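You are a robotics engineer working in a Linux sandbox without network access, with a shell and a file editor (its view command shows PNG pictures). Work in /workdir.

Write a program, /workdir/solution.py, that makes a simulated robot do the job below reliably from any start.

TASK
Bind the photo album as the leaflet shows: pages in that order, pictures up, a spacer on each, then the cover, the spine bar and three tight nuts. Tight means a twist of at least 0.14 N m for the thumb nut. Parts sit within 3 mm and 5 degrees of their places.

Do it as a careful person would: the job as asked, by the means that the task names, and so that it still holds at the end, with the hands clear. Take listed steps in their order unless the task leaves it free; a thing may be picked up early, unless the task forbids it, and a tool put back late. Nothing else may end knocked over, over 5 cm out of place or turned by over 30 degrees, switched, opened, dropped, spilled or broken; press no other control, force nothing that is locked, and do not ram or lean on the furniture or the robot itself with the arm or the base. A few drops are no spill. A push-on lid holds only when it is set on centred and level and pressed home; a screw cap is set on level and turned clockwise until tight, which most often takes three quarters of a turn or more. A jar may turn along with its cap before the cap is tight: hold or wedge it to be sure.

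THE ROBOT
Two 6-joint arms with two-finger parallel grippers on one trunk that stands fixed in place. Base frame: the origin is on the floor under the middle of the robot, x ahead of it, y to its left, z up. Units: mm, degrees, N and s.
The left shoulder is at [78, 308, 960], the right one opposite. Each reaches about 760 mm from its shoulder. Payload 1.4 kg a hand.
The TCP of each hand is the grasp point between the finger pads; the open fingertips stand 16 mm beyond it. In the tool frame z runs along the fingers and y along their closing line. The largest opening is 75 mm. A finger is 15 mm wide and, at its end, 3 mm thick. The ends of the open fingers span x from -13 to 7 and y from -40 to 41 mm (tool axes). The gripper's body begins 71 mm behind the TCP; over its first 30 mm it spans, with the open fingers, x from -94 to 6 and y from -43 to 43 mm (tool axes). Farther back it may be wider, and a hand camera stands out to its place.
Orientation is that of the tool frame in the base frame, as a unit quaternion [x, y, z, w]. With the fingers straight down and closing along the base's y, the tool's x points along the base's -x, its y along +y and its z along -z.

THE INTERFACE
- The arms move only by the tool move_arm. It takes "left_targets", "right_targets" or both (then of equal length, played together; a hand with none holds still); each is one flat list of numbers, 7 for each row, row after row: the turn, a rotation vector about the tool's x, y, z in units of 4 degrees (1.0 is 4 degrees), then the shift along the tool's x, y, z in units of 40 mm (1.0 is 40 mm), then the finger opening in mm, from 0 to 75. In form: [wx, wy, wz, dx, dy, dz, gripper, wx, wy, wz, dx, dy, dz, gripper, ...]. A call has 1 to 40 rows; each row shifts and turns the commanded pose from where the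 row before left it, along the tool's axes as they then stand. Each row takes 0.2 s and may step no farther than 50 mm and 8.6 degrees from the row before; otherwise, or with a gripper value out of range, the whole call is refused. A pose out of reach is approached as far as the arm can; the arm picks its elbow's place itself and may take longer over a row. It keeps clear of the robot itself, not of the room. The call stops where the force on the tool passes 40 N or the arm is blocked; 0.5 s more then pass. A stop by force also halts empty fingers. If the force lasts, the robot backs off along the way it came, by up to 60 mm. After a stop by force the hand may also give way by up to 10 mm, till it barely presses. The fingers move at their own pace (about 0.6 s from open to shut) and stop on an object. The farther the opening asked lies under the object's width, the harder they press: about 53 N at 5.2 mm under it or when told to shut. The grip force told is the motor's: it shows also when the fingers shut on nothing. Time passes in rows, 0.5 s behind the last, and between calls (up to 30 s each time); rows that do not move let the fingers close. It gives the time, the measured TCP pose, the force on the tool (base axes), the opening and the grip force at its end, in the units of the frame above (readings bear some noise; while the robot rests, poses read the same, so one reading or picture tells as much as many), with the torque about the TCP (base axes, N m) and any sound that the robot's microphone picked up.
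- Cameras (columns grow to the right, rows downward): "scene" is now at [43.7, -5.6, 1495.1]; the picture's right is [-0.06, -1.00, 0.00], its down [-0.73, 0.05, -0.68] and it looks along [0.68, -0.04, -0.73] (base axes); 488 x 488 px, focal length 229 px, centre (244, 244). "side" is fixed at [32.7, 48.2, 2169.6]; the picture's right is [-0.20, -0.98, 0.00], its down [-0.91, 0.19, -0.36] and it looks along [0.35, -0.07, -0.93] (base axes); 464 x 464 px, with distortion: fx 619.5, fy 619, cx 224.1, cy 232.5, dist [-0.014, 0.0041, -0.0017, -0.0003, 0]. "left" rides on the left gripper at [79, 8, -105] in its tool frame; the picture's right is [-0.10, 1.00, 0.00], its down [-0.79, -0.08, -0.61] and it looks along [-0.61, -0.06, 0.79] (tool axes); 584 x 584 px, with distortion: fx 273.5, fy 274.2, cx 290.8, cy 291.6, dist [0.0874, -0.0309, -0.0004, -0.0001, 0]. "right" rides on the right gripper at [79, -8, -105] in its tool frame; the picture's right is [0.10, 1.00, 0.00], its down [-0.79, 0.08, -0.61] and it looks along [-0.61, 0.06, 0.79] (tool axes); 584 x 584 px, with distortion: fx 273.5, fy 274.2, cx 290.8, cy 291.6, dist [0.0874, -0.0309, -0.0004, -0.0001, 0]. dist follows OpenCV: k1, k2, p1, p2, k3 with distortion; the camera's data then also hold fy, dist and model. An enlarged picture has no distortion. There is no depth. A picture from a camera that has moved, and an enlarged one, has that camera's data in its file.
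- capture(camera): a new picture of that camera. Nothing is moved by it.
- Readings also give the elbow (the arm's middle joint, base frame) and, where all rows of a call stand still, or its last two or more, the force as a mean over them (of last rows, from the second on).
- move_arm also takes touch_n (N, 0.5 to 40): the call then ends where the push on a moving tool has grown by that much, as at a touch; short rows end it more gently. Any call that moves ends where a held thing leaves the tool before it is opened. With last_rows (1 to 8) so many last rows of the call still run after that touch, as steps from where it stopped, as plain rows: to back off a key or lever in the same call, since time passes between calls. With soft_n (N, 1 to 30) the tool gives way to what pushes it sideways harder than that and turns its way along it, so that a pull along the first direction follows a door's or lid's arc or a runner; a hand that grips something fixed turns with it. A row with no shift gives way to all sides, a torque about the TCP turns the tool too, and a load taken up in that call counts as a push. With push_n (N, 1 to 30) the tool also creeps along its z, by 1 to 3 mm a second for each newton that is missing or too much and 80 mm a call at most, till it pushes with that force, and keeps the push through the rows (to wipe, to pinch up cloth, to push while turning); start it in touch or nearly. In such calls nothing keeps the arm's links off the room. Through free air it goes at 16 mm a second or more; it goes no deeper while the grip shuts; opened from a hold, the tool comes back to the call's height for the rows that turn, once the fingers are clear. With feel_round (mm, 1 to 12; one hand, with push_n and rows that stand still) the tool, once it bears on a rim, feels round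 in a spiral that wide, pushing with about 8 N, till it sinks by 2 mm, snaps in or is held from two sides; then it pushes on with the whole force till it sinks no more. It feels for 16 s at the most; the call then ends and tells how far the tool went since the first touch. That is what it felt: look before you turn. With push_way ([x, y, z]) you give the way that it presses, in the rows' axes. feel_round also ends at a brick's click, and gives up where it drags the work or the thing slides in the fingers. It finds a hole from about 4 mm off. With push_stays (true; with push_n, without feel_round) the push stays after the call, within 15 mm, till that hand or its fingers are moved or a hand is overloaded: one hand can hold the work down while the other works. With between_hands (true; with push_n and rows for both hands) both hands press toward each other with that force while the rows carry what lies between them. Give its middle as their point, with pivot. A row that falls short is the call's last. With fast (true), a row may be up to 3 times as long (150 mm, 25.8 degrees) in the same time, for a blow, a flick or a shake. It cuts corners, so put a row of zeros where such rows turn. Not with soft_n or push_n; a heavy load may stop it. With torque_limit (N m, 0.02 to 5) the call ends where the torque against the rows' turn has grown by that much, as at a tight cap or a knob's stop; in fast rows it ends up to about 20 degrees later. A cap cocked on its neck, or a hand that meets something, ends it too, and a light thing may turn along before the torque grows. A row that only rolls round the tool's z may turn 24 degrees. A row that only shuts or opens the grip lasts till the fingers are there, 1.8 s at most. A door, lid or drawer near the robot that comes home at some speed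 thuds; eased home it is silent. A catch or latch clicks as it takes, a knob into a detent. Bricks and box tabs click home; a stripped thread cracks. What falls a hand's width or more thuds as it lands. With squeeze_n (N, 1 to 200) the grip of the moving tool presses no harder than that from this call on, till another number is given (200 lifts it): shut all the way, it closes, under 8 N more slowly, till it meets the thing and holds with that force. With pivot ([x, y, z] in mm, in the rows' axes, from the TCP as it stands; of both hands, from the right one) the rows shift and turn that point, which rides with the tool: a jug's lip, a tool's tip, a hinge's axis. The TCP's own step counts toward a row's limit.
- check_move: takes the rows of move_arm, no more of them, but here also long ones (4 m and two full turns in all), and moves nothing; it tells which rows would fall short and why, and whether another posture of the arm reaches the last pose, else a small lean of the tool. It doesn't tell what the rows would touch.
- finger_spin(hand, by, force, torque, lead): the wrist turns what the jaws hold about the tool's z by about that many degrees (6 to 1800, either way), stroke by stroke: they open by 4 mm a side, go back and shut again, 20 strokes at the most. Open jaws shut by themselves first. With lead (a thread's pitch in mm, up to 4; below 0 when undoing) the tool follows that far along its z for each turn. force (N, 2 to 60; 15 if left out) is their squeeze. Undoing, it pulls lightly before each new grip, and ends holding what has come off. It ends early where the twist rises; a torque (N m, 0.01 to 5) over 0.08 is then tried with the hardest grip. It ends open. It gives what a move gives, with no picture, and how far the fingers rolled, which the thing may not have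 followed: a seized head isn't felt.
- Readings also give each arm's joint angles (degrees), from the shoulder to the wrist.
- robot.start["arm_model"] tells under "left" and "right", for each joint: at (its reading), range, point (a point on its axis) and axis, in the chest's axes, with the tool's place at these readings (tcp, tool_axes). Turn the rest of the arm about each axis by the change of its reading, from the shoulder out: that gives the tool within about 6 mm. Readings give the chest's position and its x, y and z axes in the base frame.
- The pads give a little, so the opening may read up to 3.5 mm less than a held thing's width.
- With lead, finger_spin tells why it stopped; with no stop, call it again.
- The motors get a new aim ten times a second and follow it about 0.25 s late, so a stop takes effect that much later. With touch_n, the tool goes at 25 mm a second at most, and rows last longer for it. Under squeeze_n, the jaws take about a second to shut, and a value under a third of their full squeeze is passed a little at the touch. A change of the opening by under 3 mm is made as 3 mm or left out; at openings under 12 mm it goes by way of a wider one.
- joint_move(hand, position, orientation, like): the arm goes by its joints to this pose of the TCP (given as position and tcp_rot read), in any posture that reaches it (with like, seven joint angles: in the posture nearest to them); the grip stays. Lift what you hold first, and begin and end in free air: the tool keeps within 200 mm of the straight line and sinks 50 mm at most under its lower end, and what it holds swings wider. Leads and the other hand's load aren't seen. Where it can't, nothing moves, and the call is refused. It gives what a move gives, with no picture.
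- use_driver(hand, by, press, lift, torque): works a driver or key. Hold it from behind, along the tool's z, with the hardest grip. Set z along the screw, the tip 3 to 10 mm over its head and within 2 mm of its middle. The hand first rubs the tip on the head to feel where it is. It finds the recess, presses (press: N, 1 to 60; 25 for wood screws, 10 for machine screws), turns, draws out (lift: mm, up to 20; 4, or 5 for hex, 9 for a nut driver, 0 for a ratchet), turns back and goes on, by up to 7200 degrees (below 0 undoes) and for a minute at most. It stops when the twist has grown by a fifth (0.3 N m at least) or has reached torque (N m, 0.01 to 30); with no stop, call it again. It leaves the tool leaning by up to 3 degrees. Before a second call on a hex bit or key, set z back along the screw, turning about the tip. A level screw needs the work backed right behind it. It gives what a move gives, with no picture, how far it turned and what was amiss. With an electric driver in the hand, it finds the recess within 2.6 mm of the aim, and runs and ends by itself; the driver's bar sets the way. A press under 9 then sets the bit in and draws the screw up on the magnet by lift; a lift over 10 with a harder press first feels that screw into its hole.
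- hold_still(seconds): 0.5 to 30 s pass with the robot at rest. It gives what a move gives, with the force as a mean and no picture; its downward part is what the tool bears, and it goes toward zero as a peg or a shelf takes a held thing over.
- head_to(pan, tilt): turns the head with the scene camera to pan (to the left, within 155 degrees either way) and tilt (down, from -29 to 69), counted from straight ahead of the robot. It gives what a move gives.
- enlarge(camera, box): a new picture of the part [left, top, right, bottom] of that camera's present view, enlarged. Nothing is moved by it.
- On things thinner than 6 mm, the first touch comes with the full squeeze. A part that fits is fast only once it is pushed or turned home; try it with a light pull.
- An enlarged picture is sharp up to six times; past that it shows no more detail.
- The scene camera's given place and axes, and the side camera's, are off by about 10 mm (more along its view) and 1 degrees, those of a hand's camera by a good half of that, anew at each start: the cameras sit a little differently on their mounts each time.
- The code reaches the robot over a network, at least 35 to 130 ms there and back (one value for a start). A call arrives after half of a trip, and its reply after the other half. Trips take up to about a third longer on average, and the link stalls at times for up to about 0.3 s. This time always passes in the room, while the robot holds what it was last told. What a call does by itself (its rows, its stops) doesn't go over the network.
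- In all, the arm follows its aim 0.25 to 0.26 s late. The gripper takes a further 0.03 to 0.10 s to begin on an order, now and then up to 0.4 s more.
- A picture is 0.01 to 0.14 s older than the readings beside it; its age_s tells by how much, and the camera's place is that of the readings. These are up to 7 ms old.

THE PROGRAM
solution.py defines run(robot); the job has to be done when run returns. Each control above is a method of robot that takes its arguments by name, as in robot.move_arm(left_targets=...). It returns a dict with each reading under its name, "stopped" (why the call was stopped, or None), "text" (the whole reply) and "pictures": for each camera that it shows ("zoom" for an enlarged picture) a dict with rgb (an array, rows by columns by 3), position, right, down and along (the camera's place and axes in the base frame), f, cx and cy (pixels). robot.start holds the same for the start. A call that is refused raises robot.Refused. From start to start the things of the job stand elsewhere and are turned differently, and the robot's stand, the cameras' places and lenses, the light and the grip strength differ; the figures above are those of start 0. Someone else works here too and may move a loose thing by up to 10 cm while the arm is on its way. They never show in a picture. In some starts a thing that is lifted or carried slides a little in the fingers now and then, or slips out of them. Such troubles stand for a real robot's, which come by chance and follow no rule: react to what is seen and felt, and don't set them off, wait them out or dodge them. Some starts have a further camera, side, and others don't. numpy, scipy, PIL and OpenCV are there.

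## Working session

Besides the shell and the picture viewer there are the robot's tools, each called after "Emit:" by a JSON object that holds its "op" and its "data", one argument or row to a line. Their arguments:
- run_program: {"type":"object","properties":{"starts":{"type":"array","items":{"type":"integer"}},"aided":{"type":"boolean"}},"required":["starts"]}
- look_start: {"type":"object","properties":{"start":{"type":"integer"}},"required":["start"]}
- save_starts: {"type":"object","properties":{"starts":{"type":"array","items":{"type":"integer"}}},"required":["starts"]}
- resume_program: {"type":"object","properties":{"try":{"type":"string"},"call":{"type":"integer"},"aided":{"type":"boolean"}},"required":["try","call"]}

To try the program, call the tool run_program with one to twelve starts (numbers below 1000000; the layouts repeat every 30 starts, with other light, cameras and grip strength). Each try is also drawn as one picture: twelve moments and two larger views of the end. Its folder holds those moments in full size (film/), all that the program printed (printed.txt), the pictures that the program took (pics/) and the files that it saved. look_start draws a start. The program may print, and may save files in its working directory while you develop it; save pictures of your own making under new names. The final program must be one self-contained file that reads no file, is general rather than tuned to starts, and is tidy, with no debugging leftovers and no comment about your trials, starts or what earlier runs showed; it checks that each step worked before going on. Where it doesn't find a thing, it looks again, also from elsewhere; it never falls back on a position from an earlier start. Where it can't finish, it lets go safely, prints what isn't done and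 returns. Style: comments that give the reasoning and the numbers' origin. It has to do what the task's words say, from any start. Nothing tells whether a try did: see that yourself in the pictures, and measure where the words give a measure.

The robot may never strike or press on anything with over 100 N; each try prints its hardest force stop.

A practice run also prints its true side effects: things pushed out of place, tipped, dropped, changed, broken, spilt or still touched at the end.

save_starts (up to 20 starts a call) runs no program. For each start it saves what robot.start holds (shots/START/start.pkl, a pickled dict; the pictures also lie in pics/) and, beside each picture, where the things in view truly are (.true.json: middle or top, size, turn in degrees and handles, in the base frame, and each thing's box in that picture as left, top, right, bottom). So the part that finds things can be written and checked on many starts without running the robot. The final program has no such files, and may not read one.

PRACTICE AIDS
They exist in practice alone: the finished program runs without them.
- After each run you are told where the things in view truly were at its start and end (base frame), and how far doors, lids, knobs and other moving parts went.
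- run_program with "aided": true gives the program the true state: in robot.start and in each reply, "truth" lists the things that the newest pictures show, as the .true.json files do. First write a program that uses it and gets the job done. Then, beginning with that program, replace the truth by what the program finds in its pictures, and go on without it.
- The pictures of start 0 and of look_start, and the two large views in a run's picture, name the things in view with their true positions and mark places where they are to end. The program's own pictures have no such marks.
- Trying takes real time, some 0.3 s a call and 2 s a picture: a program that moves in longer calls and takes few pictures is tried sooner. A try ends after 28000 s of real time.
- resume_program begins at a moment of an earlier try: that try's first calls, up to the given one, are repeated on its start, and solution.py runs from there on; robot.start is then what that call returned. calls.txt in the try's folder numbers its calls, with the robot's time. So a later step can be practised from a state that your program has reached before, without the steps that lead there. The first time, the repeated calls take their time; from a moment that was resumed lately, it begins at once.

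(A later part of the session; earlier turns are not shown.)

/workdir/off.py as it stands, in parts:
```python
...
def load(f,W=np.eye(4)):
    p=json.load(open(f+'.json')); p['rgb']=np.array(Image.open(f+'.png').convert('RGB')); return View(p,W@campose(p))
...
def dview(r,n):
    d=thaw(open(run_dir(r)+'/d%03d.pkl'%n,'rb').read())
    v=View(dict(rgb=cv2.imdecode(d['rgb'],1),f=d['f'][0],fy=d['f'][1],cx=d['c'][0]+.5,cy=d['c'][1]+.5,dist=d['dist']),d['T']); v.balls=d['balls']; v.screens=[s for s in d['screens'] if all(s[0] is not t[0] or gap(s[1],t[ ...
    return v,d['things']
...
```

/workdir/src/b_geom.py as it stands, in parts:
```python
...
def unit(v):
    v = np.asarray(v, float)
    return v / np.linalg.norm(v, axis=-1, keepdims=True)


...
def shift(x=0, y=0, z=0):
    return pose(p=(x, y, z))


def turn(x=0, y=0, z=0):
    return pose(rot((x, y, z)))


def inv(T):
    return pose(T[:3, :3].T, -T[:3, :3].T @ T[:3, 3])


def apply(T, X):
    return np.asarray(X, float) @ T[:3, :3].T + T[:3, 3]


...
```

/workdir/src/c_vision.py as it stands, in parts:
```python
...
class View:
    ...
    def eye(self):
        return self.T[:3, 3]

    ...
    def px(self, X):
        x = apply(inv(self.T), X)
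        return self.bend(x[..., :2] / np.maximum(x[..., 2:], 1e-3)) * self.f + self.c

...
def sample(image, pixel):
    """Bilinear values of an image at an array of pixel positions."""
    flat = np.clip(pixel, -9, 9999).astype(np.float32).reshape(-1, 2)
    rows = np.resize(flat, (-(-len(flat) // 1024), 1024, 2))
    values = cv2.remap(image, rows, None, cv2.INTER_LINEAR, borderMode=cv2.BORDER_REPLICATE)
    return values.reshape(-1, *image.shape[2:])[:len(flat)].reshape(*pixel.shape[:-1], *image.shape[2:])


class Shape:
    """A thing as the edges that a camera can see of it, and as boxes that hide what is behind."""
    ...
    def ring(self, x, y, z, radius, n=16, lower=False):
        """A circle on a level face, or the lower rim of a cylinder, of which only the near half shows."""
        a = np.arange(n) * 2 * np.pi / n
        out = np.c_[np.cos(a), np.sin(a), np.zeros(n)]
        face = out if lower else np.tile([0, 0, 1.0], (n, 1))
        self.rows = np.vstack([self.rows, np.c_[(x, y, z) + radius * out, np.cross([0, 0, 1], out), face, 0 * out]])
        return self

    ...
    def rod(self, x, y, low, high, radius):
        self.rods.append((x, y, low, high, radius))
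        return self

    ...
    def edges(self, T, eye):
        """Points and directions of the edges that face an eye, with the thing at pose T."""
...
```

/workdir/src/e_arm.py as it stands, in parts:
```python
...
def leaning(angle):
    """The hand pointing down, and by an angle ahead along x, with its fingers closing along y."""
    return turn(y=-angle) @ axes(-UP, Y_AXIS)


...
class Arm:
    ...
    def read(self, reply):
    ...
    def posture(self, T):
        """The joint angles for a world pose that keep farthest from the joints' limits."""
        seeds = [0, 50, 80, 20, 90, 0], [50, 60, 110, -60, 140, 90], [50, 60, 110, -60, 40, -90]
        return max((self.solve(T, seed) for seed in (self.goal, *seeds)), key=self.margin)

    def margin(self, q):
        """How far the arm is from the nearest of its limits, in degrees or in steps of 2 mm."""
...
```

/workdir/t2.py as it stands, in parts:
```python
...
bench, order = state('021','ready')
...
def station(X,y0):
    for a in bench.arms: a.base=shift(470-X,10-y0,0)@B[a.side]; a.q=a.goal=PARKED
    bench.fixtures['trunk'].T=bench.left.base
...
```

```bash
cd /workdir; cat src/h_stack.py src/dev.py src/x2.py src/x3.py src/x4.py; cat off.py t2.py sh.py lg
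```

```text
# ---------------------------------------------------------------- stacking
# The left hand puts all parts on the posts. From the front no hand gets low enough, as the wrist
# would meet the robot's base plate; so it comes from the left and holds a sheet by its side edge.
# The right hand draws each sheet from the rack by its fore-edge and hands it over.

FORE_EDGE = shift(-121, -50, 2.5) @ turn(z=-26) @ axes(X_AXIS, UP)
MEETING = shift(600, 0, 1080) @ turn(z=46)      # in the base frame; both arms are far from their limits


class Way(NamedTuple):
    """How a part goes down the posts: the hand's pose on it, its own slant, and the opening that lets it go."""
    grip: np.ndarray
    slant: np.ndarray
    opening: float
    retreat: np.ndarray      # the hand's last move, in the tool's axes

    def at(self, height):
        """The part's pose with its lowest hole at this height."""
        return shift(z=height - apply(self.slant, POSTS)[:, 2].min()) @ self.slant


def ways(part):
    """The ways to hold a part, the plainest first; a slant spares the wrist, but narrows the holes."""
    if part.shape in (SPACER, BAR):
        # By the long edges, with the fingertips between the rails; a lean of 35 degrees makes them the lowest point.
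        grips = [shift(0, -24, part.thickness + 8) @ turn(z=90) @ turn(x=-roll) @ leaning(35) for roll in (0, 6, 12)]
        return [Way(grip, turn(z=180), 33, shift(*grip[2, :3] * 45)) for grip in grips]
    slants = [(0, 2), (4, 2), (4, 3), (6, 3.5)] + [(9, 3.5), (12, 4)] * (part.shape is PAGE)
    return [Way(shift(x, 77, 2.5) @ turn(z=swing) @ axes(X_AXIS, -UP), turn(x=roll) @ turn(y=tilt), 14, shift(z=-35))
            for tilt, roll in slants for x in (-35, -24) for swing in (-66, -72, -78)]


def best_way(bench, part):
    """The plainest way that keeps the left arm well within its limits and off the things round the jig."""
    arm = bench.left
    clearance = bench.surroundings(arm, but=[part])

    def merit(way):
        low = way.at(max(bench.height, 25)) @ way.grip
        q = arm.posture(low)
        path = [q] + [arm.solve(T, q) for T in (way.at(TIP + 15) @ way.grip, low @ way.retreat)]
        margin = min(map(arm.margin, path))
        return min(margin, 8) if margin < 0 else min(margin, 8, clearance(q, way.opening) + 6)

    way = max(ways(part), key=merit)
    log('way', part.name, way.grip[:3, 3], round(heading(way.grip)), rotvec(way.slant[:3, :3]), round(merit(way), 1))  # dev
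    return way


def grasp(arm, part, grip, approach, squeeze):
    """Brings the open fingers along a straight approach to their place on a part, and shuts them."""
    target = part.T @ grip
    near = shift(*approach * 0.55) @ target
    arm.line(near)
    arm.home_in(near, within=1.5)
    arm.line(target, step=8)
    arm.home_in(target, within=1.2)
    log('at grasp', offset(target, arm.hand), arm.force)  # dev
    arm.set_grip(0, squeeze_n=squeeze)
    log('shut', arm.opening, arm.reply[arm.side + '_grip_force'], offset(target, arm.hand), arm.force)  # dev


def fetch(bench, arm, part, grip):
    sheet = arm is bench.right
    approach = -50 * (part.T @ grip)[:3, 2] if sheet else 50 * UP
    arm.grip = 26.0 if sheet else 37.0
    neighbours = [other for other in bench.parts if other not in bench.stack and gap(other.T, part.T)[0] < 100]
    bench.travel(arm, shift(*approach) @ part.T @ grip)
    view = bench.look(arm, apply(part.T, part.shape.skin()), margin=40)
    bench.locate([view], neighbours, arm.doubt() + doubt(0.5, 3), centre=arm.hand[:3, 3], rounds=2)
    bench.locate([view], [part], doubt(0.4, 1))
    grasp(arm, part, grip, approach, 200 if sheet else 15)
    arm.take(part)
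    if sheet:
        # Up past the dividers, then swung forward in its own plane till it is over the other sheets' tabs.
        swung = part.T @ motion(np.r_[0, 0, -40, 0, 0, 0], grip[:3, 3])
        rise = PAGE_TOPS + 35 - apply(swung, part.shape.skin())[:, 2].min()
        arm.line(shift(-30, 0, 70) @ arm.hand, shift(-60, 0, rise) @ swung @ inv(part.in_hand), step=10)
    else:
        arm.line(shift(*approach) @ arm.hand, step=10)
    log('lifted', arm.opening, arm.force)  # dev


def hand_over(bench, part, way):
    giver, taker = bench.right, bench.left
    bench.travel(giver, giver.base @ MEETING @ inv(part.in_hand))
    scene = bench.look(points=apply(part.T, part.shape.skin()), margin=30)
    bench.locate([scene], [part], giver.doubt() + doubt((1, 1, 3), 3), centre=giver.hand[:3, 3], rounds=3)
    approach = -50 * (part.T @ way.grip)[:3, 2]
    taker.grip = 30.0
    bench.travel(taker, shift(*approach) @ part.T @ way.grip)
    own = bench.look(taker, apply(part.T, part.shape.skin()), margin=10)
    bench.locate([own], [part], taker.doubt() + doubt(0.4, 2), centre=taker.hand[:3, 3], rounds=2)
    grasp(taker, part, way.grip, approach, 200)
    giver.held = None
    giver.set_grip(30)
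    taker.refresh()
    taker.take(part)
    giver.line(giver.hand @ shift(z=-50))
    bench.park(giver)


def measure(bench, arm, spread):
    part = arm.held
    own = bench.look(arm, np.vstack([JIG.skin(), apply(part.T, part.shape.skin())]), margin=5)
    bench.fix(arm, own)
    scene = bench.look(points=apply(part.T, part.shape.skin()), margin=25)
    return bench.locate([own, scene], [part], spread, centre=arm.hand[:3, 3], rounds=2)


def work_in(arm, part, way):
    """Bears lightly on the posts' tips and steers the holes over them until all three have sunk in.

    The arm gives about 4 mm to a newton, so an aim 5 mm too deep is a light push, under which the
    part still slides on the tips. The aim wanders a little, as the measurement may be 0.5 mm off."""
    push = np.zeros(6)
    arm.rebase()
    for k in range(16):
        heights = apply(part.T, POSTS)[:, 2]
        log('   in', k, offset(way.at(heights.min()), part.T), heights, arm.force)  # dev
        if heights.max() < TIP - 4:
            return True
        place = way.at(min(heights.min(), TIP) - 5)
        wander = 0.25 * np.sqrt(k) * np.array([0, 0, 0, np.cos(2.4 * k), np.sin(2.4 * k), 0])
        if k:
            push += (offset(part.T, place) + wander) * (0, 0, 0.7, 0.9, 0.9, 0)
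            push = np.clip(push, -8, 8) * (1, 1, 0.9, 1, 1, 1)
        arm.line(motion(push, place[:3, 3]) @ place @ inv(part.in_hand), step=20)
    return False


def thread(bench, part, way):
    arm = bench.left

    def hand(height):
        return way.at(height) @ inv(part.in_hand)

    def report(tag):  # dev
        log(tag, 'holes', (apply(part.T, POSTS) - apply(way.at(0), POSTS) * (1, 1, 0)).ravel(), 'F', arm.force, 'q', arm.q.round(), 'open', arm.opening)  # dev

    bench.travel(arm, hand(TIP + 28))
    measure(bench, arm, doubt(1.5, 3))
    report('high')  # dev
    for attempt in range(4):
        # On a steady way down no joint turns back, so their friction keeps its sense.
        for height in (16, 8):
            arm.rebase()
            arm.line(hand(TIP + height), step=20)
        measure(bench, arm, doubt(0.4, 1))
        report('hover')  # dev
        if apply(part.T, POSTS)[:, 2].min() > TIP + 5:
            arm.rebase()
            arm.line(hand(TIP + 3), step=20)
        work_in(arm, part, way)
        measure(bench, arm, doubt(1, 2))
        report('seen')  # dev
        height = apply(part.T, POSTS)[:, 2].min()
        if apply(part.T, POSTS)[:, 2].max() < TIP - 2.5:
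            break
        arm.line(hand(TIP + 25), step=6)
    else:
        raise Trouble(f'the {part.name} does not go on the posts')
    # The part is let go as low as the fingers and the arm allow, and slides down the rest.
    clearance = bench.surroundings(arm, but=[part])
    while height > bench.height + 4:
        q = arm.solve(hand(height - 2))
        if min(arm.margin(q), arm.margin(arm.solve(hand(height - 2) @ way.retreat))) < 2 or clearance(q, way.opening) < 2:
            break
        height -= 2
    arm.line(hand(height), step=7)
    report('low %d' % height)  # dev
    arm.set_grip(way.opening)
    arm.held, part.T = None, shift(z=bench.height)
    bench.stack.append(part)
    arm.line(arm.hand @ way.retreat, step=8)


def seated(bench, part):
    scene = bench.look(points=apply(part.T, part.shape.skin()), margin=25)
    log('placed', part.name, presence([scene], [part.thing]))  # dev
    bench.locate([scene], [part], doubt((2, 2, 0.4), (0.4, 0.4, 4)), centre=part.T[:3, 3], rounds=2)


def stack(bench, part):
    way = best_way(bench, part)
    if part.shape in (PAGE, COVER):
        bench.park(bench.left)
        fetch(bench, bench.right, part, FORE_EDGE)
        hand_over(bench, part, way)
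    else:
        fetch(bench, bench.left, part, way.grip)
    thread(bench, part, way)
    bench.park(bench.left)
    seated(bench, part)


import builtins, pickle, io, time, traceback, base64, os
np.set_printoptions(precision=2, suppress=True, linewidth=200)
_LOG = open("log.txt", "w"); _N = [0]; _CALLS = [0]; _DUMP = [1]; _T0 = time.time()
def log(*a):
    builtins.print(*a, file=_LOG, flush=True)
def dump(tag, view, things=()):
    _N[0] += 1
    log('    #', _N[0], tag)
    if _DUMP[0]:
        d = dict(rgb=cv2.imencode('.jpg', view.rgb, [cv2.IMWRITE_JPEG_QUALITY, 97, cv2.IMWRITE_JPEG_SAMPLING_FACTOR, cv2.IMWRITE_JPEG_SAMPLING_FACTOR_444])[1], f=view.f, c=view.c, dist=view.dist, T=view.T, balls=view.balls, screens=view.screens, things=list(things), tag=tag)
        open('d%03d.pkl' % _N[0], 'wb').write(freeze(d))
class Proxy:
    def __init__(s, robot): s.r = robot; s.start = robot.start; s.Refused = robot.Refused
    def __getattr__(s, name):
        def call(**kw):
            _CALLS[0] += 1
            s.last = getattr(s.r, name)(**kw)
            return s.last
        return call
def freeze(obj):
    names = {id(v): k for k, v in globals().items() if isinstance(v, (Shape, type)) and getattr(v, '__module__', None) == Shape.__module__}
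    class P(pickle.Pickler):
        def persistent_id(s, o):
            if isinstance(o, Proxy): return 'robot'
            if isinstance(o, Camera): return 'camera ' + o.name
            return names.get(id(o))
    b = io.BytesIO(); P(b).dump(obj); return b.getvalue()
def thaw(data, robot=None):
    class U(pickle.Unpickler):
        def persistent_load(s, k):
            if k == 'robot': return robot
            if k.startswith('camera '): return None
            return globals()[k]
    return U(io.BytesIO(data)).load()
def checkpoint(tag, *state):
    log('CHECKPOINT', tag, 'call', _CALLS[0], 'real', round(time.time() - _T0))
    b = state[0]
    for a in b.arms: a.reply = {k: v for k, v in a.reply.items() if k not in ('pictures', 'truth')}
    lenses = {n: (c.lens.f, c.lens.c, c.lens.dist, c.lens.size) for n, c in b.cameras.items()}
    open('cp_%s.pkl' % tag, 'wb').write(freeze((_CALLS[0], lenses, state)))
def restore(robot):
    _CALLS[0], lenses, state = thaw(base64.b64decode(RESUME), robot)
    b = state[0]
    for n, (f, c, dist, size) in lenses.items():
        cam = Camera.__new__(Camera); cam.robot, cam.name = robot, n
        cam.lens = View(dict(rgb=np.zeros((size, size, 3), np.uint8), f=f[0], fy=f[1], cx=c[0] + .5, cy=c[1] + .5, dist=dist), np.eye(4))
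        b.cameras[n] = cam
    return state
def run(robot):
    robot = Proxy(robot)
    try:
        bench = Bench(robot)
        order = survey(bench)
        for arm in bench.arms:
            calibrate(bench, arm)
            log(arm.state)
            bench.park(arm)
        checkpoint('ready', bench, order)
        for k, part in enumerate(order):
            stack(bench, part)
            checkpoint('p%d' % (k + 1), bench, order)
    except Exception:
        log(traceback.format_exc())
def run(robot):
    robot = Proxy(robot)
    try:
        bench, order = restore(robot)
        for k, part in list(enumerate(order))[len(bench.stack):UPTO]:
            stack(bench, part)
            checkpoint('p%d' % (k + 1), bench, order)
    except Exception:
        log(traceback.format_exc())
UPTO = 14
def nut_grip(heading, lean=40):
    return shift(z=9.5) @ turn(z=heading) @ leaning(lean) @ shift(1, 0, -12)
def truth(robot):
    return [(t['centre'], t['yaw'], t['tilt']) + tuple((k, v) for k, v in t.items() if k not in ('name', 'centre', 'yaw', 'tilt', 'size', 'foot_top_z', 'box')) for t in robot.last.get('truth', []) if 'nut' in t['name']][:1]
def run(robot):
    robot = Proxy(robot)
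    try:
        bench, order = restore(robot)
        arm = bench.left
        nut = Part('nut', NUT, shift(-216, 91, TABLE)); bench.parts.append(nut)
        G = nut_grip(-105)
        arm.grip = 38
        bench.travel(arm, shift(z=40) @ nut.T @ G)
        bench.locate([bench.look(arm, nut.middle, margin=25)], [nut], doubt((.3, .3, .01), (4, 4, 2)), rounds=3)
        grasp(arm, nut, G, 40 * UP, 20)
        bench.locate([bench.look(arm, nut.middle, margin=25)], [nut], doubt((1, 1, .01), 2), rounds=2)
        arm.take(nut)
        log(inv(nut.in_hand), G)
        arm.line(shift(z=50) @ arm.hand)
        def hand(height, heading): return shift(z=height) @ turn(z=heading + 105) @ inv(nut.in_hand)
        def report(tag): log(tag, nut.T[:3, 3], rotvec(nut.T[:3, :3] @ rot((0, 0, -heading(nut.T))))[:2], 'F', arm.force, 'T', arm.torque, arm.opening, arm.reply['left_grip_force'], truth(robot), [l for l in arm.reply['text'].splitlines() if 'sound' in l or 'hear' in l])
        bench.travel(arm, hand(TIP + 20, 20))
        for h in (20, 7):
            arm.rebase(); arm.line(hand(TIP + h, 20), step=20)
            own = bench.look(arm, np.vstack([POSTS + (0, 0, 70), POSTS]), margin=15)
            bench.fix(arm, own)
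            own = bench.look(arm, [nut.middle, (0, 0, 40)], margin=15)
            scene = bench.look(points=nut.middle, margin=25)
            bench.locate([own, scene], [nut], doubt((1, 1, .01), 1.5), rounds=2)
            report('hover')
        push = np.zeros(3)
        for h in (3, -3, -5, -6, -7, -8):
            if h > -4: arm.rebase()
            else: push -= nut.T[:3, 3] * (.9, .9, 0)
            arm.line(shift(*push) @ hand(TIP + h, 20), step=20)
            report('down %d' % h)
        dump('nut', bench.look(arm, (0, 0, 50), margin=22), [nut.thing])
        report('seated')
        z = nut.T[2, 3] - 3
        for k in range(16):
            arm.line(*[hand(z, a) for a in np.linspace(20, -85, 16)[1:]], step=30, spin=7.1)
            report('stroke %d' % k)
            z = nut.T[2, 3]
            if k < 1:
                arm.line(*[hand(z - 3, -85)], step=30)
            arm.set_grip(28)
            view = bench.look(arm, (0, 0, 50), margin=22)
            keep = nut.in_hand; arm.held = None
            bench.locate([view], [nut], doubt((1, 1, .01), 1.5), rounds=2)
            report('open')
            arm.line(*[hand(z, a) for a in np.linspace(-85, 20, 16)[1:]], step=30, spin=7.1)
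            arm.rebase(); arm.line(hand(z, 20))
            arm.set_grip(0, squeeze_n=20)
            arm.held = nut; arm.carry_load()
            report('shut')
            z -= 0.3
        arm.set_grip(30); arm.held = None; arm.line(shift(z=40) @ arm.hand); bench.park(arm)
        dump('scene', bench.look(points=(0, 0, 50), margin=25))
    except Exception:
        log(traceback.format_exc())
import json, sys, pickle, itertools, time, numpy as np, cv2
from scipy.spatial.transform import Rotation
from scipy.optimize import least_squares
from scipy import ndimage
from typing import NamedTuple
from PIL import Image, ImageDraw
import os
log=print
def dump(*a,**k): pass
for _f in sorted(os.listdir('/workdir/src')):
    if _f[1]=='_' and _f[0] in 'abcdefghij': exec(compile(open('/workdir/src/'+_f).read(),_f,'exec'))
np.set_printoptions(precision=2, suppress=True, linewidth=200)
def campose(p): return pose(Rotation.from_matrix(np.c_[p['right'], p['down'], p['along']]).as_matrix(), p['position'])
def load(f,W=np.eye(4)):
    p=json.load(open(f+'.json')); p['rgb']=np.array(Image.open(f+'.png').convert('RGB')); return View(p,W@campose(p))
def recview(d,W=np.eye(4)):
    return View(dict(rgb=d['rgb'],f=d['f'],fy=d['fy'],cx=d['c'][0],cy=d['c'][1],dist=d['dist']),W@d['T'])
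def draw(view,things,s=2,box=None,col=(0,255,0),gain=1.):
    im=cv2.resize(np.clip(view.rgb*gain,0,255).astype(np.uint8),None,fx=s,fy=s,interpolation=cv2.INTER_CUBIC)
    if things:
        P,D=outline(view,things)
        for u in (view.px(P)+.5)*s-.5: cv2.circle(im,(int(round(u[0]*16)),int(round(u[1]*16))),12,col,-1,cv2.LINE_AA,4)
    if box: im=im[box[1]*s:box[3]*s,box[0]*s:box[2]*s]
    return im
def save(name,ims,cols=None,size=None):
    if not isinstance(ims,list): ims=[ims]
    if size: ims=[cv2.resize(i,None,fx=size/max(i.shape[:2]),fy=size/max(i.shape[:2]),interpolation=cv2.INTER_AREA) for i in ims]
    cols=cols or len(ims); h=max(i.shape[0] for i in ims); w=max(i.shape[1] for i in ims)
    W=np.zeros((h*-(-len(ims)//cols),w*cols,3),np.uint8)
    for k,i in enumerate(ims):
        if i.ndim==2: i=np.dstack([i]*3)
        W[k//cols*h:k//cols*h+i.shape[0],k%cols*w:k%cols*w+i.shape[1]]=i
    Image.fromarray(W).save('/workdir/v/'+name+'.png')
_s=open('/workdir/src/dev.py').read()
import io,base64,glob
exec(_s[_s.index('class Proxy'):_s.index('def checkpoint')])
def run_dir(r): return sorted(glob.glob('/workdir/runs/%s*'%r))[0]
def dview(r,n):
    d=thaw(open(run_dir(r)+'/d%03d.pkl'%n,'rb').read())
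    v=View(dict(rgb=cv2.imdecode(d['rgb'],1),f=d['f'][0],fy=d['f'][1],cx=d['c'][0]+.5,cy=d['c'][1]+.5,dist=d['dist']),d['T']); v.balls=d['balls']; v.screens=[s for s in d['screens'] if all(s[0] is not t[0] or gap(s[1],t[1])[0]>12 for t in d['things'])]
    return v,d['things']
def state(r,tag): return thaw(open(run_dir(r)+'/cp_%s.pkl'%tag,'rb').read())[2]
def culprit(bench,arm,q,but=()):
    B=arm.balls(q); out=[]
    for p in (*bench.fixtures.values(),*bench.parts):
        if p is arm.held or p in but: continue
        for sp in p.shape.boxes:
            P=apply(inv(p.T),B[:,:3]); o=np.maximum(sp[:,0]-P,P-sp[:,1]); d=np.linalg.norm(np.maximum(o,0),axis=1)+np.minimum(o.max(1),0)-B[:,3]
            out.append((round(d.min(),1),p.name,int(d.argmin())-len(B),B[d.argmin()].round()))
    return sorted(out,key=lambda t:t[0])[:3]
exec(open('/workdir/off.py').read())
bench, order = state('021','ready')
B={a.side:a.base.copy() for a in bench.arms}
def station(X,y0):
    for a in bench.arms: a.base=shift(470-X,10-y0,0)@B[a.side]; a.q=a.goal=PARKED
    bench.fixtures['trunk'].T=bench.left.base
bench.fixtures.pop('leaflet')
def full_stack():
    h=0
    for p in order: p.T=shift(z=h); h+=p.thickness; bench.stack.append(p)
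"""sh.py RUN size cols n1 n2 ... : overlays of dumped views -> v/m.png ; negative n = without overlay"""
exec(open('/workdir/off.py').read())
ims=[]
for n in map(int,sys.argv[4:]):
    v,th=dview(sys.argv[1],abs(n)); im=draw(v,th if n>0 else [],2,gain=min(2.2,215/np.percentile(v.rgb,99)))
    cv2.putText(im,str(abs(n)),(8,40),0,1.3,(255,255,0),3); ims.append(im)
save('m',ims,int(sys.argv[3]),int(sys.argv[2]))
#!/bin/bash
# lg [run-prefix] : log without dump lines
d=$(ls -d /workdir/runs/$1* | tail -1); echo $d; awk '/^    # /{printf " #%s",$2; next}{printf "\n%s",$0}END{print ""}' $d/log.txt
```

```bash
cd /workdir; cat > /tmp/a.py <<'E'
exec(open('/workdir/t2.py').read())
def nut_grip(heading, lean=40): return shift(z=9.5) @ turn(z=heading) @ leaning(lean) @ shift(1, 0, -12)
H=np.arange(-150,151,10)
for X,y0 in ((420,10),(470,10),(520,10),(520,110),(420,-90)):
    station(X,y0)
    for lean in (0,20,30,40):
        out=[]
        for y in (-58,0,58):
            arm=bench.left if y+y0>0 else bench.right
            ok=[h for h in H if arm.margin(arm.posture(shift(0,y,45)@nut_grip(h,lean)))>5]
            j3=[arm.posture(shift(0,y,45)@nut_grip(h,lean))[2] for h in ok]
            out.append('%s %s..%s n%d j3 %d-%d'%(arm.side[0],ok[0],ok[-1],len(ok),min(j3),max(j3)) if ok else '-')
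        print(X,y0,lean,out)
E
time python /tmp/a.py; ./lg 026 | cut -c1-220 | head -30
```

```text
420 10 0 ['r -80..140 n14 j3 25-61', 'l -150..80 n6 j3 32-47', 'l -140..80 n15 j3 26-64']
420 10 20 ['r -70..140 n22 j3 40-76', 'l -120..50 n18 j3 32-64', 'l -130..80 n22 j3 44-78']
420 10 30 ['r -60..130 n20 j3 37-93', 'l -120..50 n18 j3 33-84', 'l -120..70 n20 j3 41-94']
420 10 40 ['r -60..120 n19 j3 41-107', 'l -120..50 n18 j3 29-99', 'l -120..60 n19 j3 46-109']
470 10 0 ['r 140..140 n1 j3 26-26', '-', 'l -140..90 n3 j3 25-35']
470 10 20 ['r -40..90 n14 j3 25-55', 'l -60..-10 n6 j3 28-35', 'l -100..40 n15 j3 27-57']
470 10 30 ['r -40..100 n15 j3 39-77', 'l -90..30 n13 j3 26-66', 'l -100..50 n16 j3 33-79']
470 10 40 ['r -50..100 n16 j3 29-94', 'l -100..30 n14 j3 32-85', 'l -100..50 n16 j3 39-95']
520 10 0 ['-', '-', '-']
520 10 20 ['-', '-', '-']
520 10 30 ['r -20..70 n10 j3 30-56', 'l -50..-10 n5 j3 31-38', 'l -70..20 n10 j3 35-57']
520 10 40 ['r -30..80 n12 j3 41-77', 'l -80..20 n11 j3 29-67', 'l -80..30 n12 j3 45-78']
520 110 0 ['-', '-', '-']
520 110 20 ['-', 'l -50..0 n6 j3 25-34', 'l -70..40 n12 j3 30-49']
520 110 30 ['l -70..10 n9 j3 29-53', 'l -80..40 n13 j3 29-66', 'l -80..50 n14 j3 41-74']
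520 110 40 ['l -80..30 n12 j3 38-76', 'l -90..40 n14 j3 25-85', 'l -90..60 n16 j3 29-91']
420 -90 0 ['r -90..130 n23 j3 53-80', 'r -90..140 n24 j3 35-72', 'r -80..150 n11 j3 31-59']
420 -90 20 ['r -80..120 n21 j3 70-92', 'r -80..130 n22 j3 55-84', 'r -70..130 n21 j3 35-73']
420 -90 30 ['r -80..120 n21 j3 64-106', 'r -70..130 n21 j3 48-100', 'r -60..120 n19 j3 38-90']
420 -90 40 ['r -70..110 n19 j3 68-119', 'r -70..120 n20 j3 47-113', 'r -50..120 n18 j3 42-105']
/workdir/runs/026_start6

  locate nut [0.55] [ 0.06 -0.01  0.   -3.36 -2.73 -1.91] [0.29 0.29 0.01 0.32 0.82 0.52] #1
at grasp [-0.17  0.09 -0.1   0.29 -0.73  0.26] [ 1.   0.5 -0.3]
shut 19.2 15.8 [-0.31  0.09 -0.06 -1.44 -0.99 -0.17] [ 1.5 -0.3  1.6]
  locate nut [0.73] [ 0.01 -0.26  0.   -1.56 -0.06  0.75] [0.55 0.59 0.01 0.39 0.99 0.28] #2
[[ 0.2   0.97 -0.17  2.35]
 [ 0.74 -0.26 -0.62  7.27]
 [-0.65 -0.   -0.76 17.06]
 [ 0.    0.    0.    1.  ]] [[ 0.2   0.97 -0.17  2.19]
 [ 0.74 -0.26 -0.62  8.19]
 [-0.64  0.   -0.77 18.05]
 [ 0.    0.    0.    1.  ]]
  fix left 0.61 [-0.04  0.15  0.    0.91  0.9  -0.2 ] [0.12 0.27 0.14 0.35 0.19 0.25] #3
  locate nut [0.77 0.  ] [ 0.    0.12 -0.    0.08  0.07 -0.05] [0.59 0.53 0.01 0.94 0.29 0.25] #4 #5
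hover [ 0.36  0.21 69.06] [0.06 0.26] F [-2.8  3.3 -0.2] T [-0.04  0.01 -0.02] 19.2 16.2 [([541.0, 9.0, 857.0], -160.0, 0)] []
  fix left 0.59 [-0.01  0.08  0.03 -0.01 -0.18  0.11] [0.09 0.2  0.11 0.24 0.12 0.19] #6
  locate nut [0.78 0.  ] [ 0.12  0.03  0.   -0.05  0.02  0.01] [0.58 0.52 0.01 0.91 0.27 0.25] #7 #8
hover [ 0.03 -0.88 58.8 ] [0.12 0.36] F [1.8 0.3 0.7] T [ 0.05  0.03 -0.01] 19.2 16.3 [([541.0, 8.0, 847.0], -160.0, 0)] []
down 3 [-0.64 -0.24 50.93] [-0.11  0.04] F [10.1 -8.5 -0.7] T [ 0.03  0.09 -0.09] 19.2 16.5 [([540.0, 9.0, 838.0], -160.0, 0)] []
down -3 [-0.15  0.14 49.51] [ 0.03 -0.1 ] F [-0.2 -1.   0.8] T [0.02 0.03 0.05] 19.2 16.4 [([541.0, 9.0, 837.0], -160.0, 0)] []
down -5 [ 0.08  0.02 49.2 ] [ 0.04 -0.11] F [-2.2  2.8  0.4] T [-0.06  0.05 -0.01] 19.2 15.7 [([541.0, 9.0, 837.0], -160.0, 1)] []
down -6 [ 0.68 -0.64 49.39] [-0.13 -0.26] F [-0.7  0.3  1.3] T [ 0.01  0.04 -0.02] 19.2 16.3 [([541.0, 8.0, 837.0], -160.0, 1)] []
down -7 [ 0.9  -0.74 49.95] [-0.25 -0.46] F [-1.   0.7  0.4] T [ 0.01  0.04 -0.01] 19.2 16.7 [([542.0, 8.0, 837.0], -160.0, 1)] []
down -8 [ 0.85 -0.62 49.71] [-0.31 -0.56] F [ 2.7 -2.5  2. ] T [-0.04  0.17 -0.03] 19.2 16.1 [([542.0, 8.0, 837.0], -160.0, 1)] [] #9
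seated [ 0.94 -0.67 49.67] [-0.33 -0.58] F [ 2.5 -2.6  1.5] T [ 0.02  0.11 -0.01] 19.2 16.5 [([542.0, 8.0, 837.0], -160.0, 1)] []
stroke 0 [-0.49 -0.74 48.63] [-0.11 -0.12] F [-12.3   4.3  -1. ] T [ 0.05 -0.09  0.1 ] 19.0 17.3 [([544.0, 13.0, 837.0], 101.0, 1)] []
  locate nut [0.19] [ 0.03 -0.08  0.   -1.95  0.53 -1.39] [0.75 0.89 0.01 0.29 1.26 0.34] #10
open [ 0.91 -0.97 47.42] [-0.24 -0.24] F [ 0.8 -1.2  0.5] T [0.   0.03 0.03] 28.1 0.1 [([518.0, 29.0, 787.0], -26.0, 0)] []
shut [-0.52 -0.88 46.77] [0.07 0.39] F [ 2.5 -1.9  0.6] T [-0.02  0.06 -0.06] 4.8 19.9 [([518.0, 28.0, 787.0], -27.0, 0)] []
real	0m31.268s
user	0m31.105s
sys	0m0.087s
```

```bash
cd /workdir; rm -f v/m.png; python sh.py 026 700 3 -1 -2 -4 1 2 4
```

```text
(no output)
```

View /workdir/v/m.png

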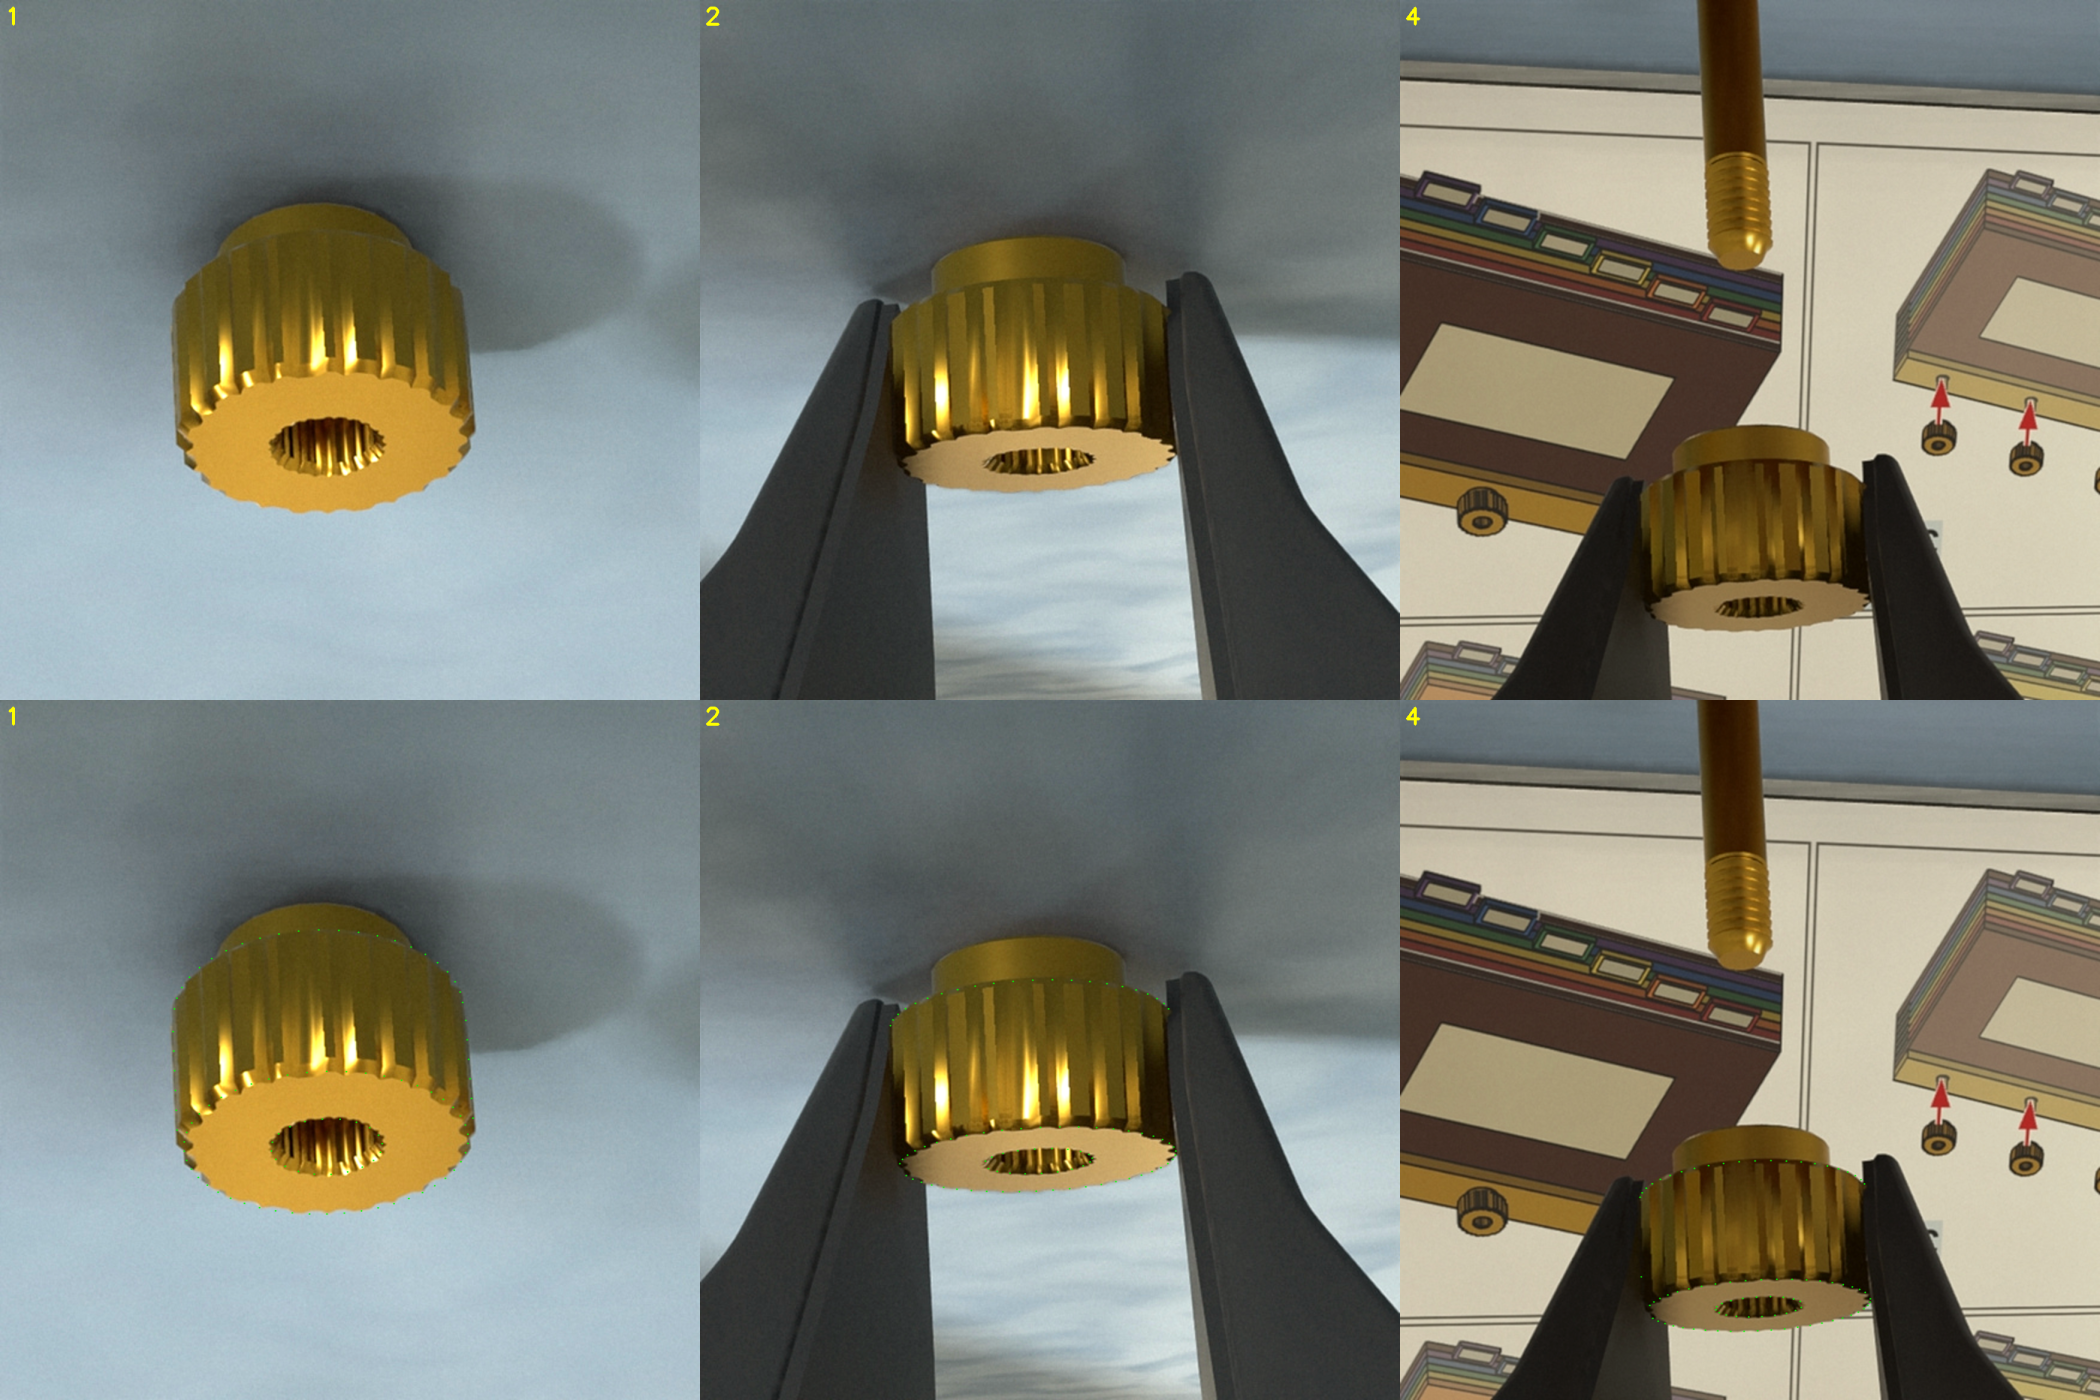

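```bash
cd /workdir; cat > /tmp/a.py <<'E'
exec(open('/workdir/off.py').read())
def resid(v,shape,T):
    P,D=shape.edges(T,v.eye)
    u=v.px(P); al=unit(v.px(P+.1*D)-u); n=al[:,::-1]*(1,-1)
    c=v.px(apply(T,(0,0,7))); n*=np.sign(((u-c)*n).sum(1))[:,None]
    at=np.arange(-8,8.01,.25); g=u[:,None]+at[:,None]*n[:,None]
    pr=sum(sample(v.log,g+k*al[:,None]) for k in(-1.5,0,1.5))/3
    sl=np.linalg.norm(np.gradient(pr,.25,axis=1),axis=2)
    return at[sl.argmax(1)]*np.linalg.norm(P-v.eye,axis=1)/v.f[0], sl.max(1), apply(inv(T),P)
for n in (4,7):
    v,th=dview('026',n); T=th[0][1]
    d=unit(v.eye-T[:3,3]-(0,0,7)); print(n,T[:3,3],np.linalg.norm(v.eye-T[:3,3]),d,v.f,v.size)
    for back in (0,3.6):
        T2=shift(*d*back)@T
        for name,sh in (('collar',Shape().rod(0,0,0,3.5,6.5)),('rim',Shape().ring(0,0,0,6.5,n=32,lower=True)),('low',Shape().ring(0,0,4,10,n=32,lower=True)),('top',Shape().ring(0,0,14,9.7,n=32))):
            r,s,P=resid(v,sh,T2); print(back,name,r[s>.04])
    r,s,P=resid(v,Shape().rod(0,0,20,40,2.5),np.eye(4)); print('post',r)
E
python /tmp/a.py; python - <<'E'
import json,glob
t=json.load(open(sorted(glob.glob('/workdir/shots/6/pics/*scene*.true.json'))[0]))
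for e in (t if isinstance(t,list) else t['things']):
    if 'nut' in e['name'] or 'jig' in e['name'] or 'post' in e['name']: print(e)
E
```

```text
4 [ 0.36  0.21 69.06] 137.62982247064303 [-0.93 -0.23  0.28] [1279.4 1279.4] 584
0 collar [0.4  0.86 0.54 0.54]
0 rim [0.32 0.26 0.26 0.34 0.34 0.33 0.33 0.31 0.39 0.13 0.21 0.18 0.37 0.45 0.35]
0 low [-0.18 -0.08  0.    0.13  0.12  0.15  0.15  0.2   0.15 -0.33 -0.13  0.    0.42  0.05  0.03]
0 top [-0.05  0.03 -0.02  0.    0.12 -0.05 -0.05  0.1   0.07 -0.07 -0.05  0.05  0.13 -0.41 -0.39 -0.27 -0.11 -0.05  0.03 -0.11 -0.06  0.06  0.   -0.03 -0.06 -0.11 -0.06  0.22 -0.03 -0.08  0.29 -0.18]
3.6 collar [0.24 0.65 0.37 0.34]
3.6 rim [ 0.03  0.    0.03  0.08  0.08  0.05  0.07  0.05  0.15 -0.13 -0.08 -0.05  0.1   0.21  0.1 ]
3.6 low [-0.43 -0.3  -0.17 -0.05 -0.05 -0.02  0.    0.02 -0.05 -0.49 -0.37 -0.27  0.1  -0.23 -0.23]
3.6 top [-0.47 -0.05  0.02 -0.07 -0.12 -0.14 -0.17 -0.07 -0.05 -0.1  -0.17  0.05  0.05 -0.5  -0.71 -0.62 -0.44 -0.29 -0.24 -0.38 -0.3  -0.19 -0.19 -0.25 -0.27 -0.32 -0.29  0.   -0.24 -0.39  0.   -0.38]
post [0.78 0.65 0.56 0.52 0.55 0.49 0.48 0.51 0.54 0.42 0.47 0.53 0.44 0.03 0.09 0.19 0.09 0.15 0.12 0.09 0.03 0.12 0.18 0.15 0.21 0.15]
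7 [ 0.03 -0.88 58.8 ] 137.58184596523603 [-0.93 -0.23  0.28] [1492.7 1492.7] 584
0 collar [0.41 0.71 0.58 0.6 ]
0 rim [0.27 0.25 0.31 0.31 0.31 0.42 0.42 0.4  0.38 0.16 0.2  0.25 0.72 0.66 0.3 ]
0 low [-0.18 -0.07  0.04  0.13  0.13  0.15  0.19  0.17  0.15 -0.28 -0.17  0.33  0.71  0.07  0.05]
0 top [-0.09  0.06  0.04  0.    0.04 -0.08 -0.04  0.04  0.06 -0.02 -0.04  0.09  0.13 -0.49 -0.4  -0.3  -0.09  0.    0.02 -0.07 -0.1   0.07  0.02  0.05 -0.05 -0.1   0.02 -0.05  0.37 -0.32  0.38  0.04]
3.6 collar [0.22 0.6  0.38 0.42]
3.6 rim [ 0.   -0.02  0.02  0.06  0.06  0.15  0.17  0.15  0.13 -0.06 -0.04 -0.02  0.46  0.38  0.07]
3.6 low [-0.43 -0.32 -0.15 -0.06 -0.04 -0.06  0.02  0.   -0.02 -0.46 -0.38 -0.09  0.67 -0.2  -0.24]
3.6 top [-0.09  0.23  0.06 -0.02 -0.08 -0.16 -0.16 -0.1  -0.06 -0.06 -0.12  0.    0.06 -0.54 -0.68 -0.64 -0.4  -0.27 -0.21 -0.3  -0.33 -0.19 -0.21 -0.19 -0.3  -0.35 -0.25 -0.3   0.16 -0.56  0.09  0.04]
post [0.57 0.49 0.38 0.31 0.33 0.35 0.35 0.37 0.35 0.37 0.34 0.29 0.34 0.21 0.26 0.33 0.33 0.3  0.25 0.35 0.37 0.37 0.37 0.42 0.39 0.37]
{'name': 'thumb nut', 'centre': [328.0, 101.0, 747.0], 'size': [20.0, 20.0, 14.0], 'yaw': 76.0, 'tilt': 0, 'foot_top_z': [740.0, 754.0]}
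{'name': 'thumb nut', 'centre': [384.0, 3.0, 747.0], 'size': [20.0, 20.0, 14.0], 'yaw': 29.0, 'tilt': 0, 'foot_top_z': [740.0, 754.0]}
```

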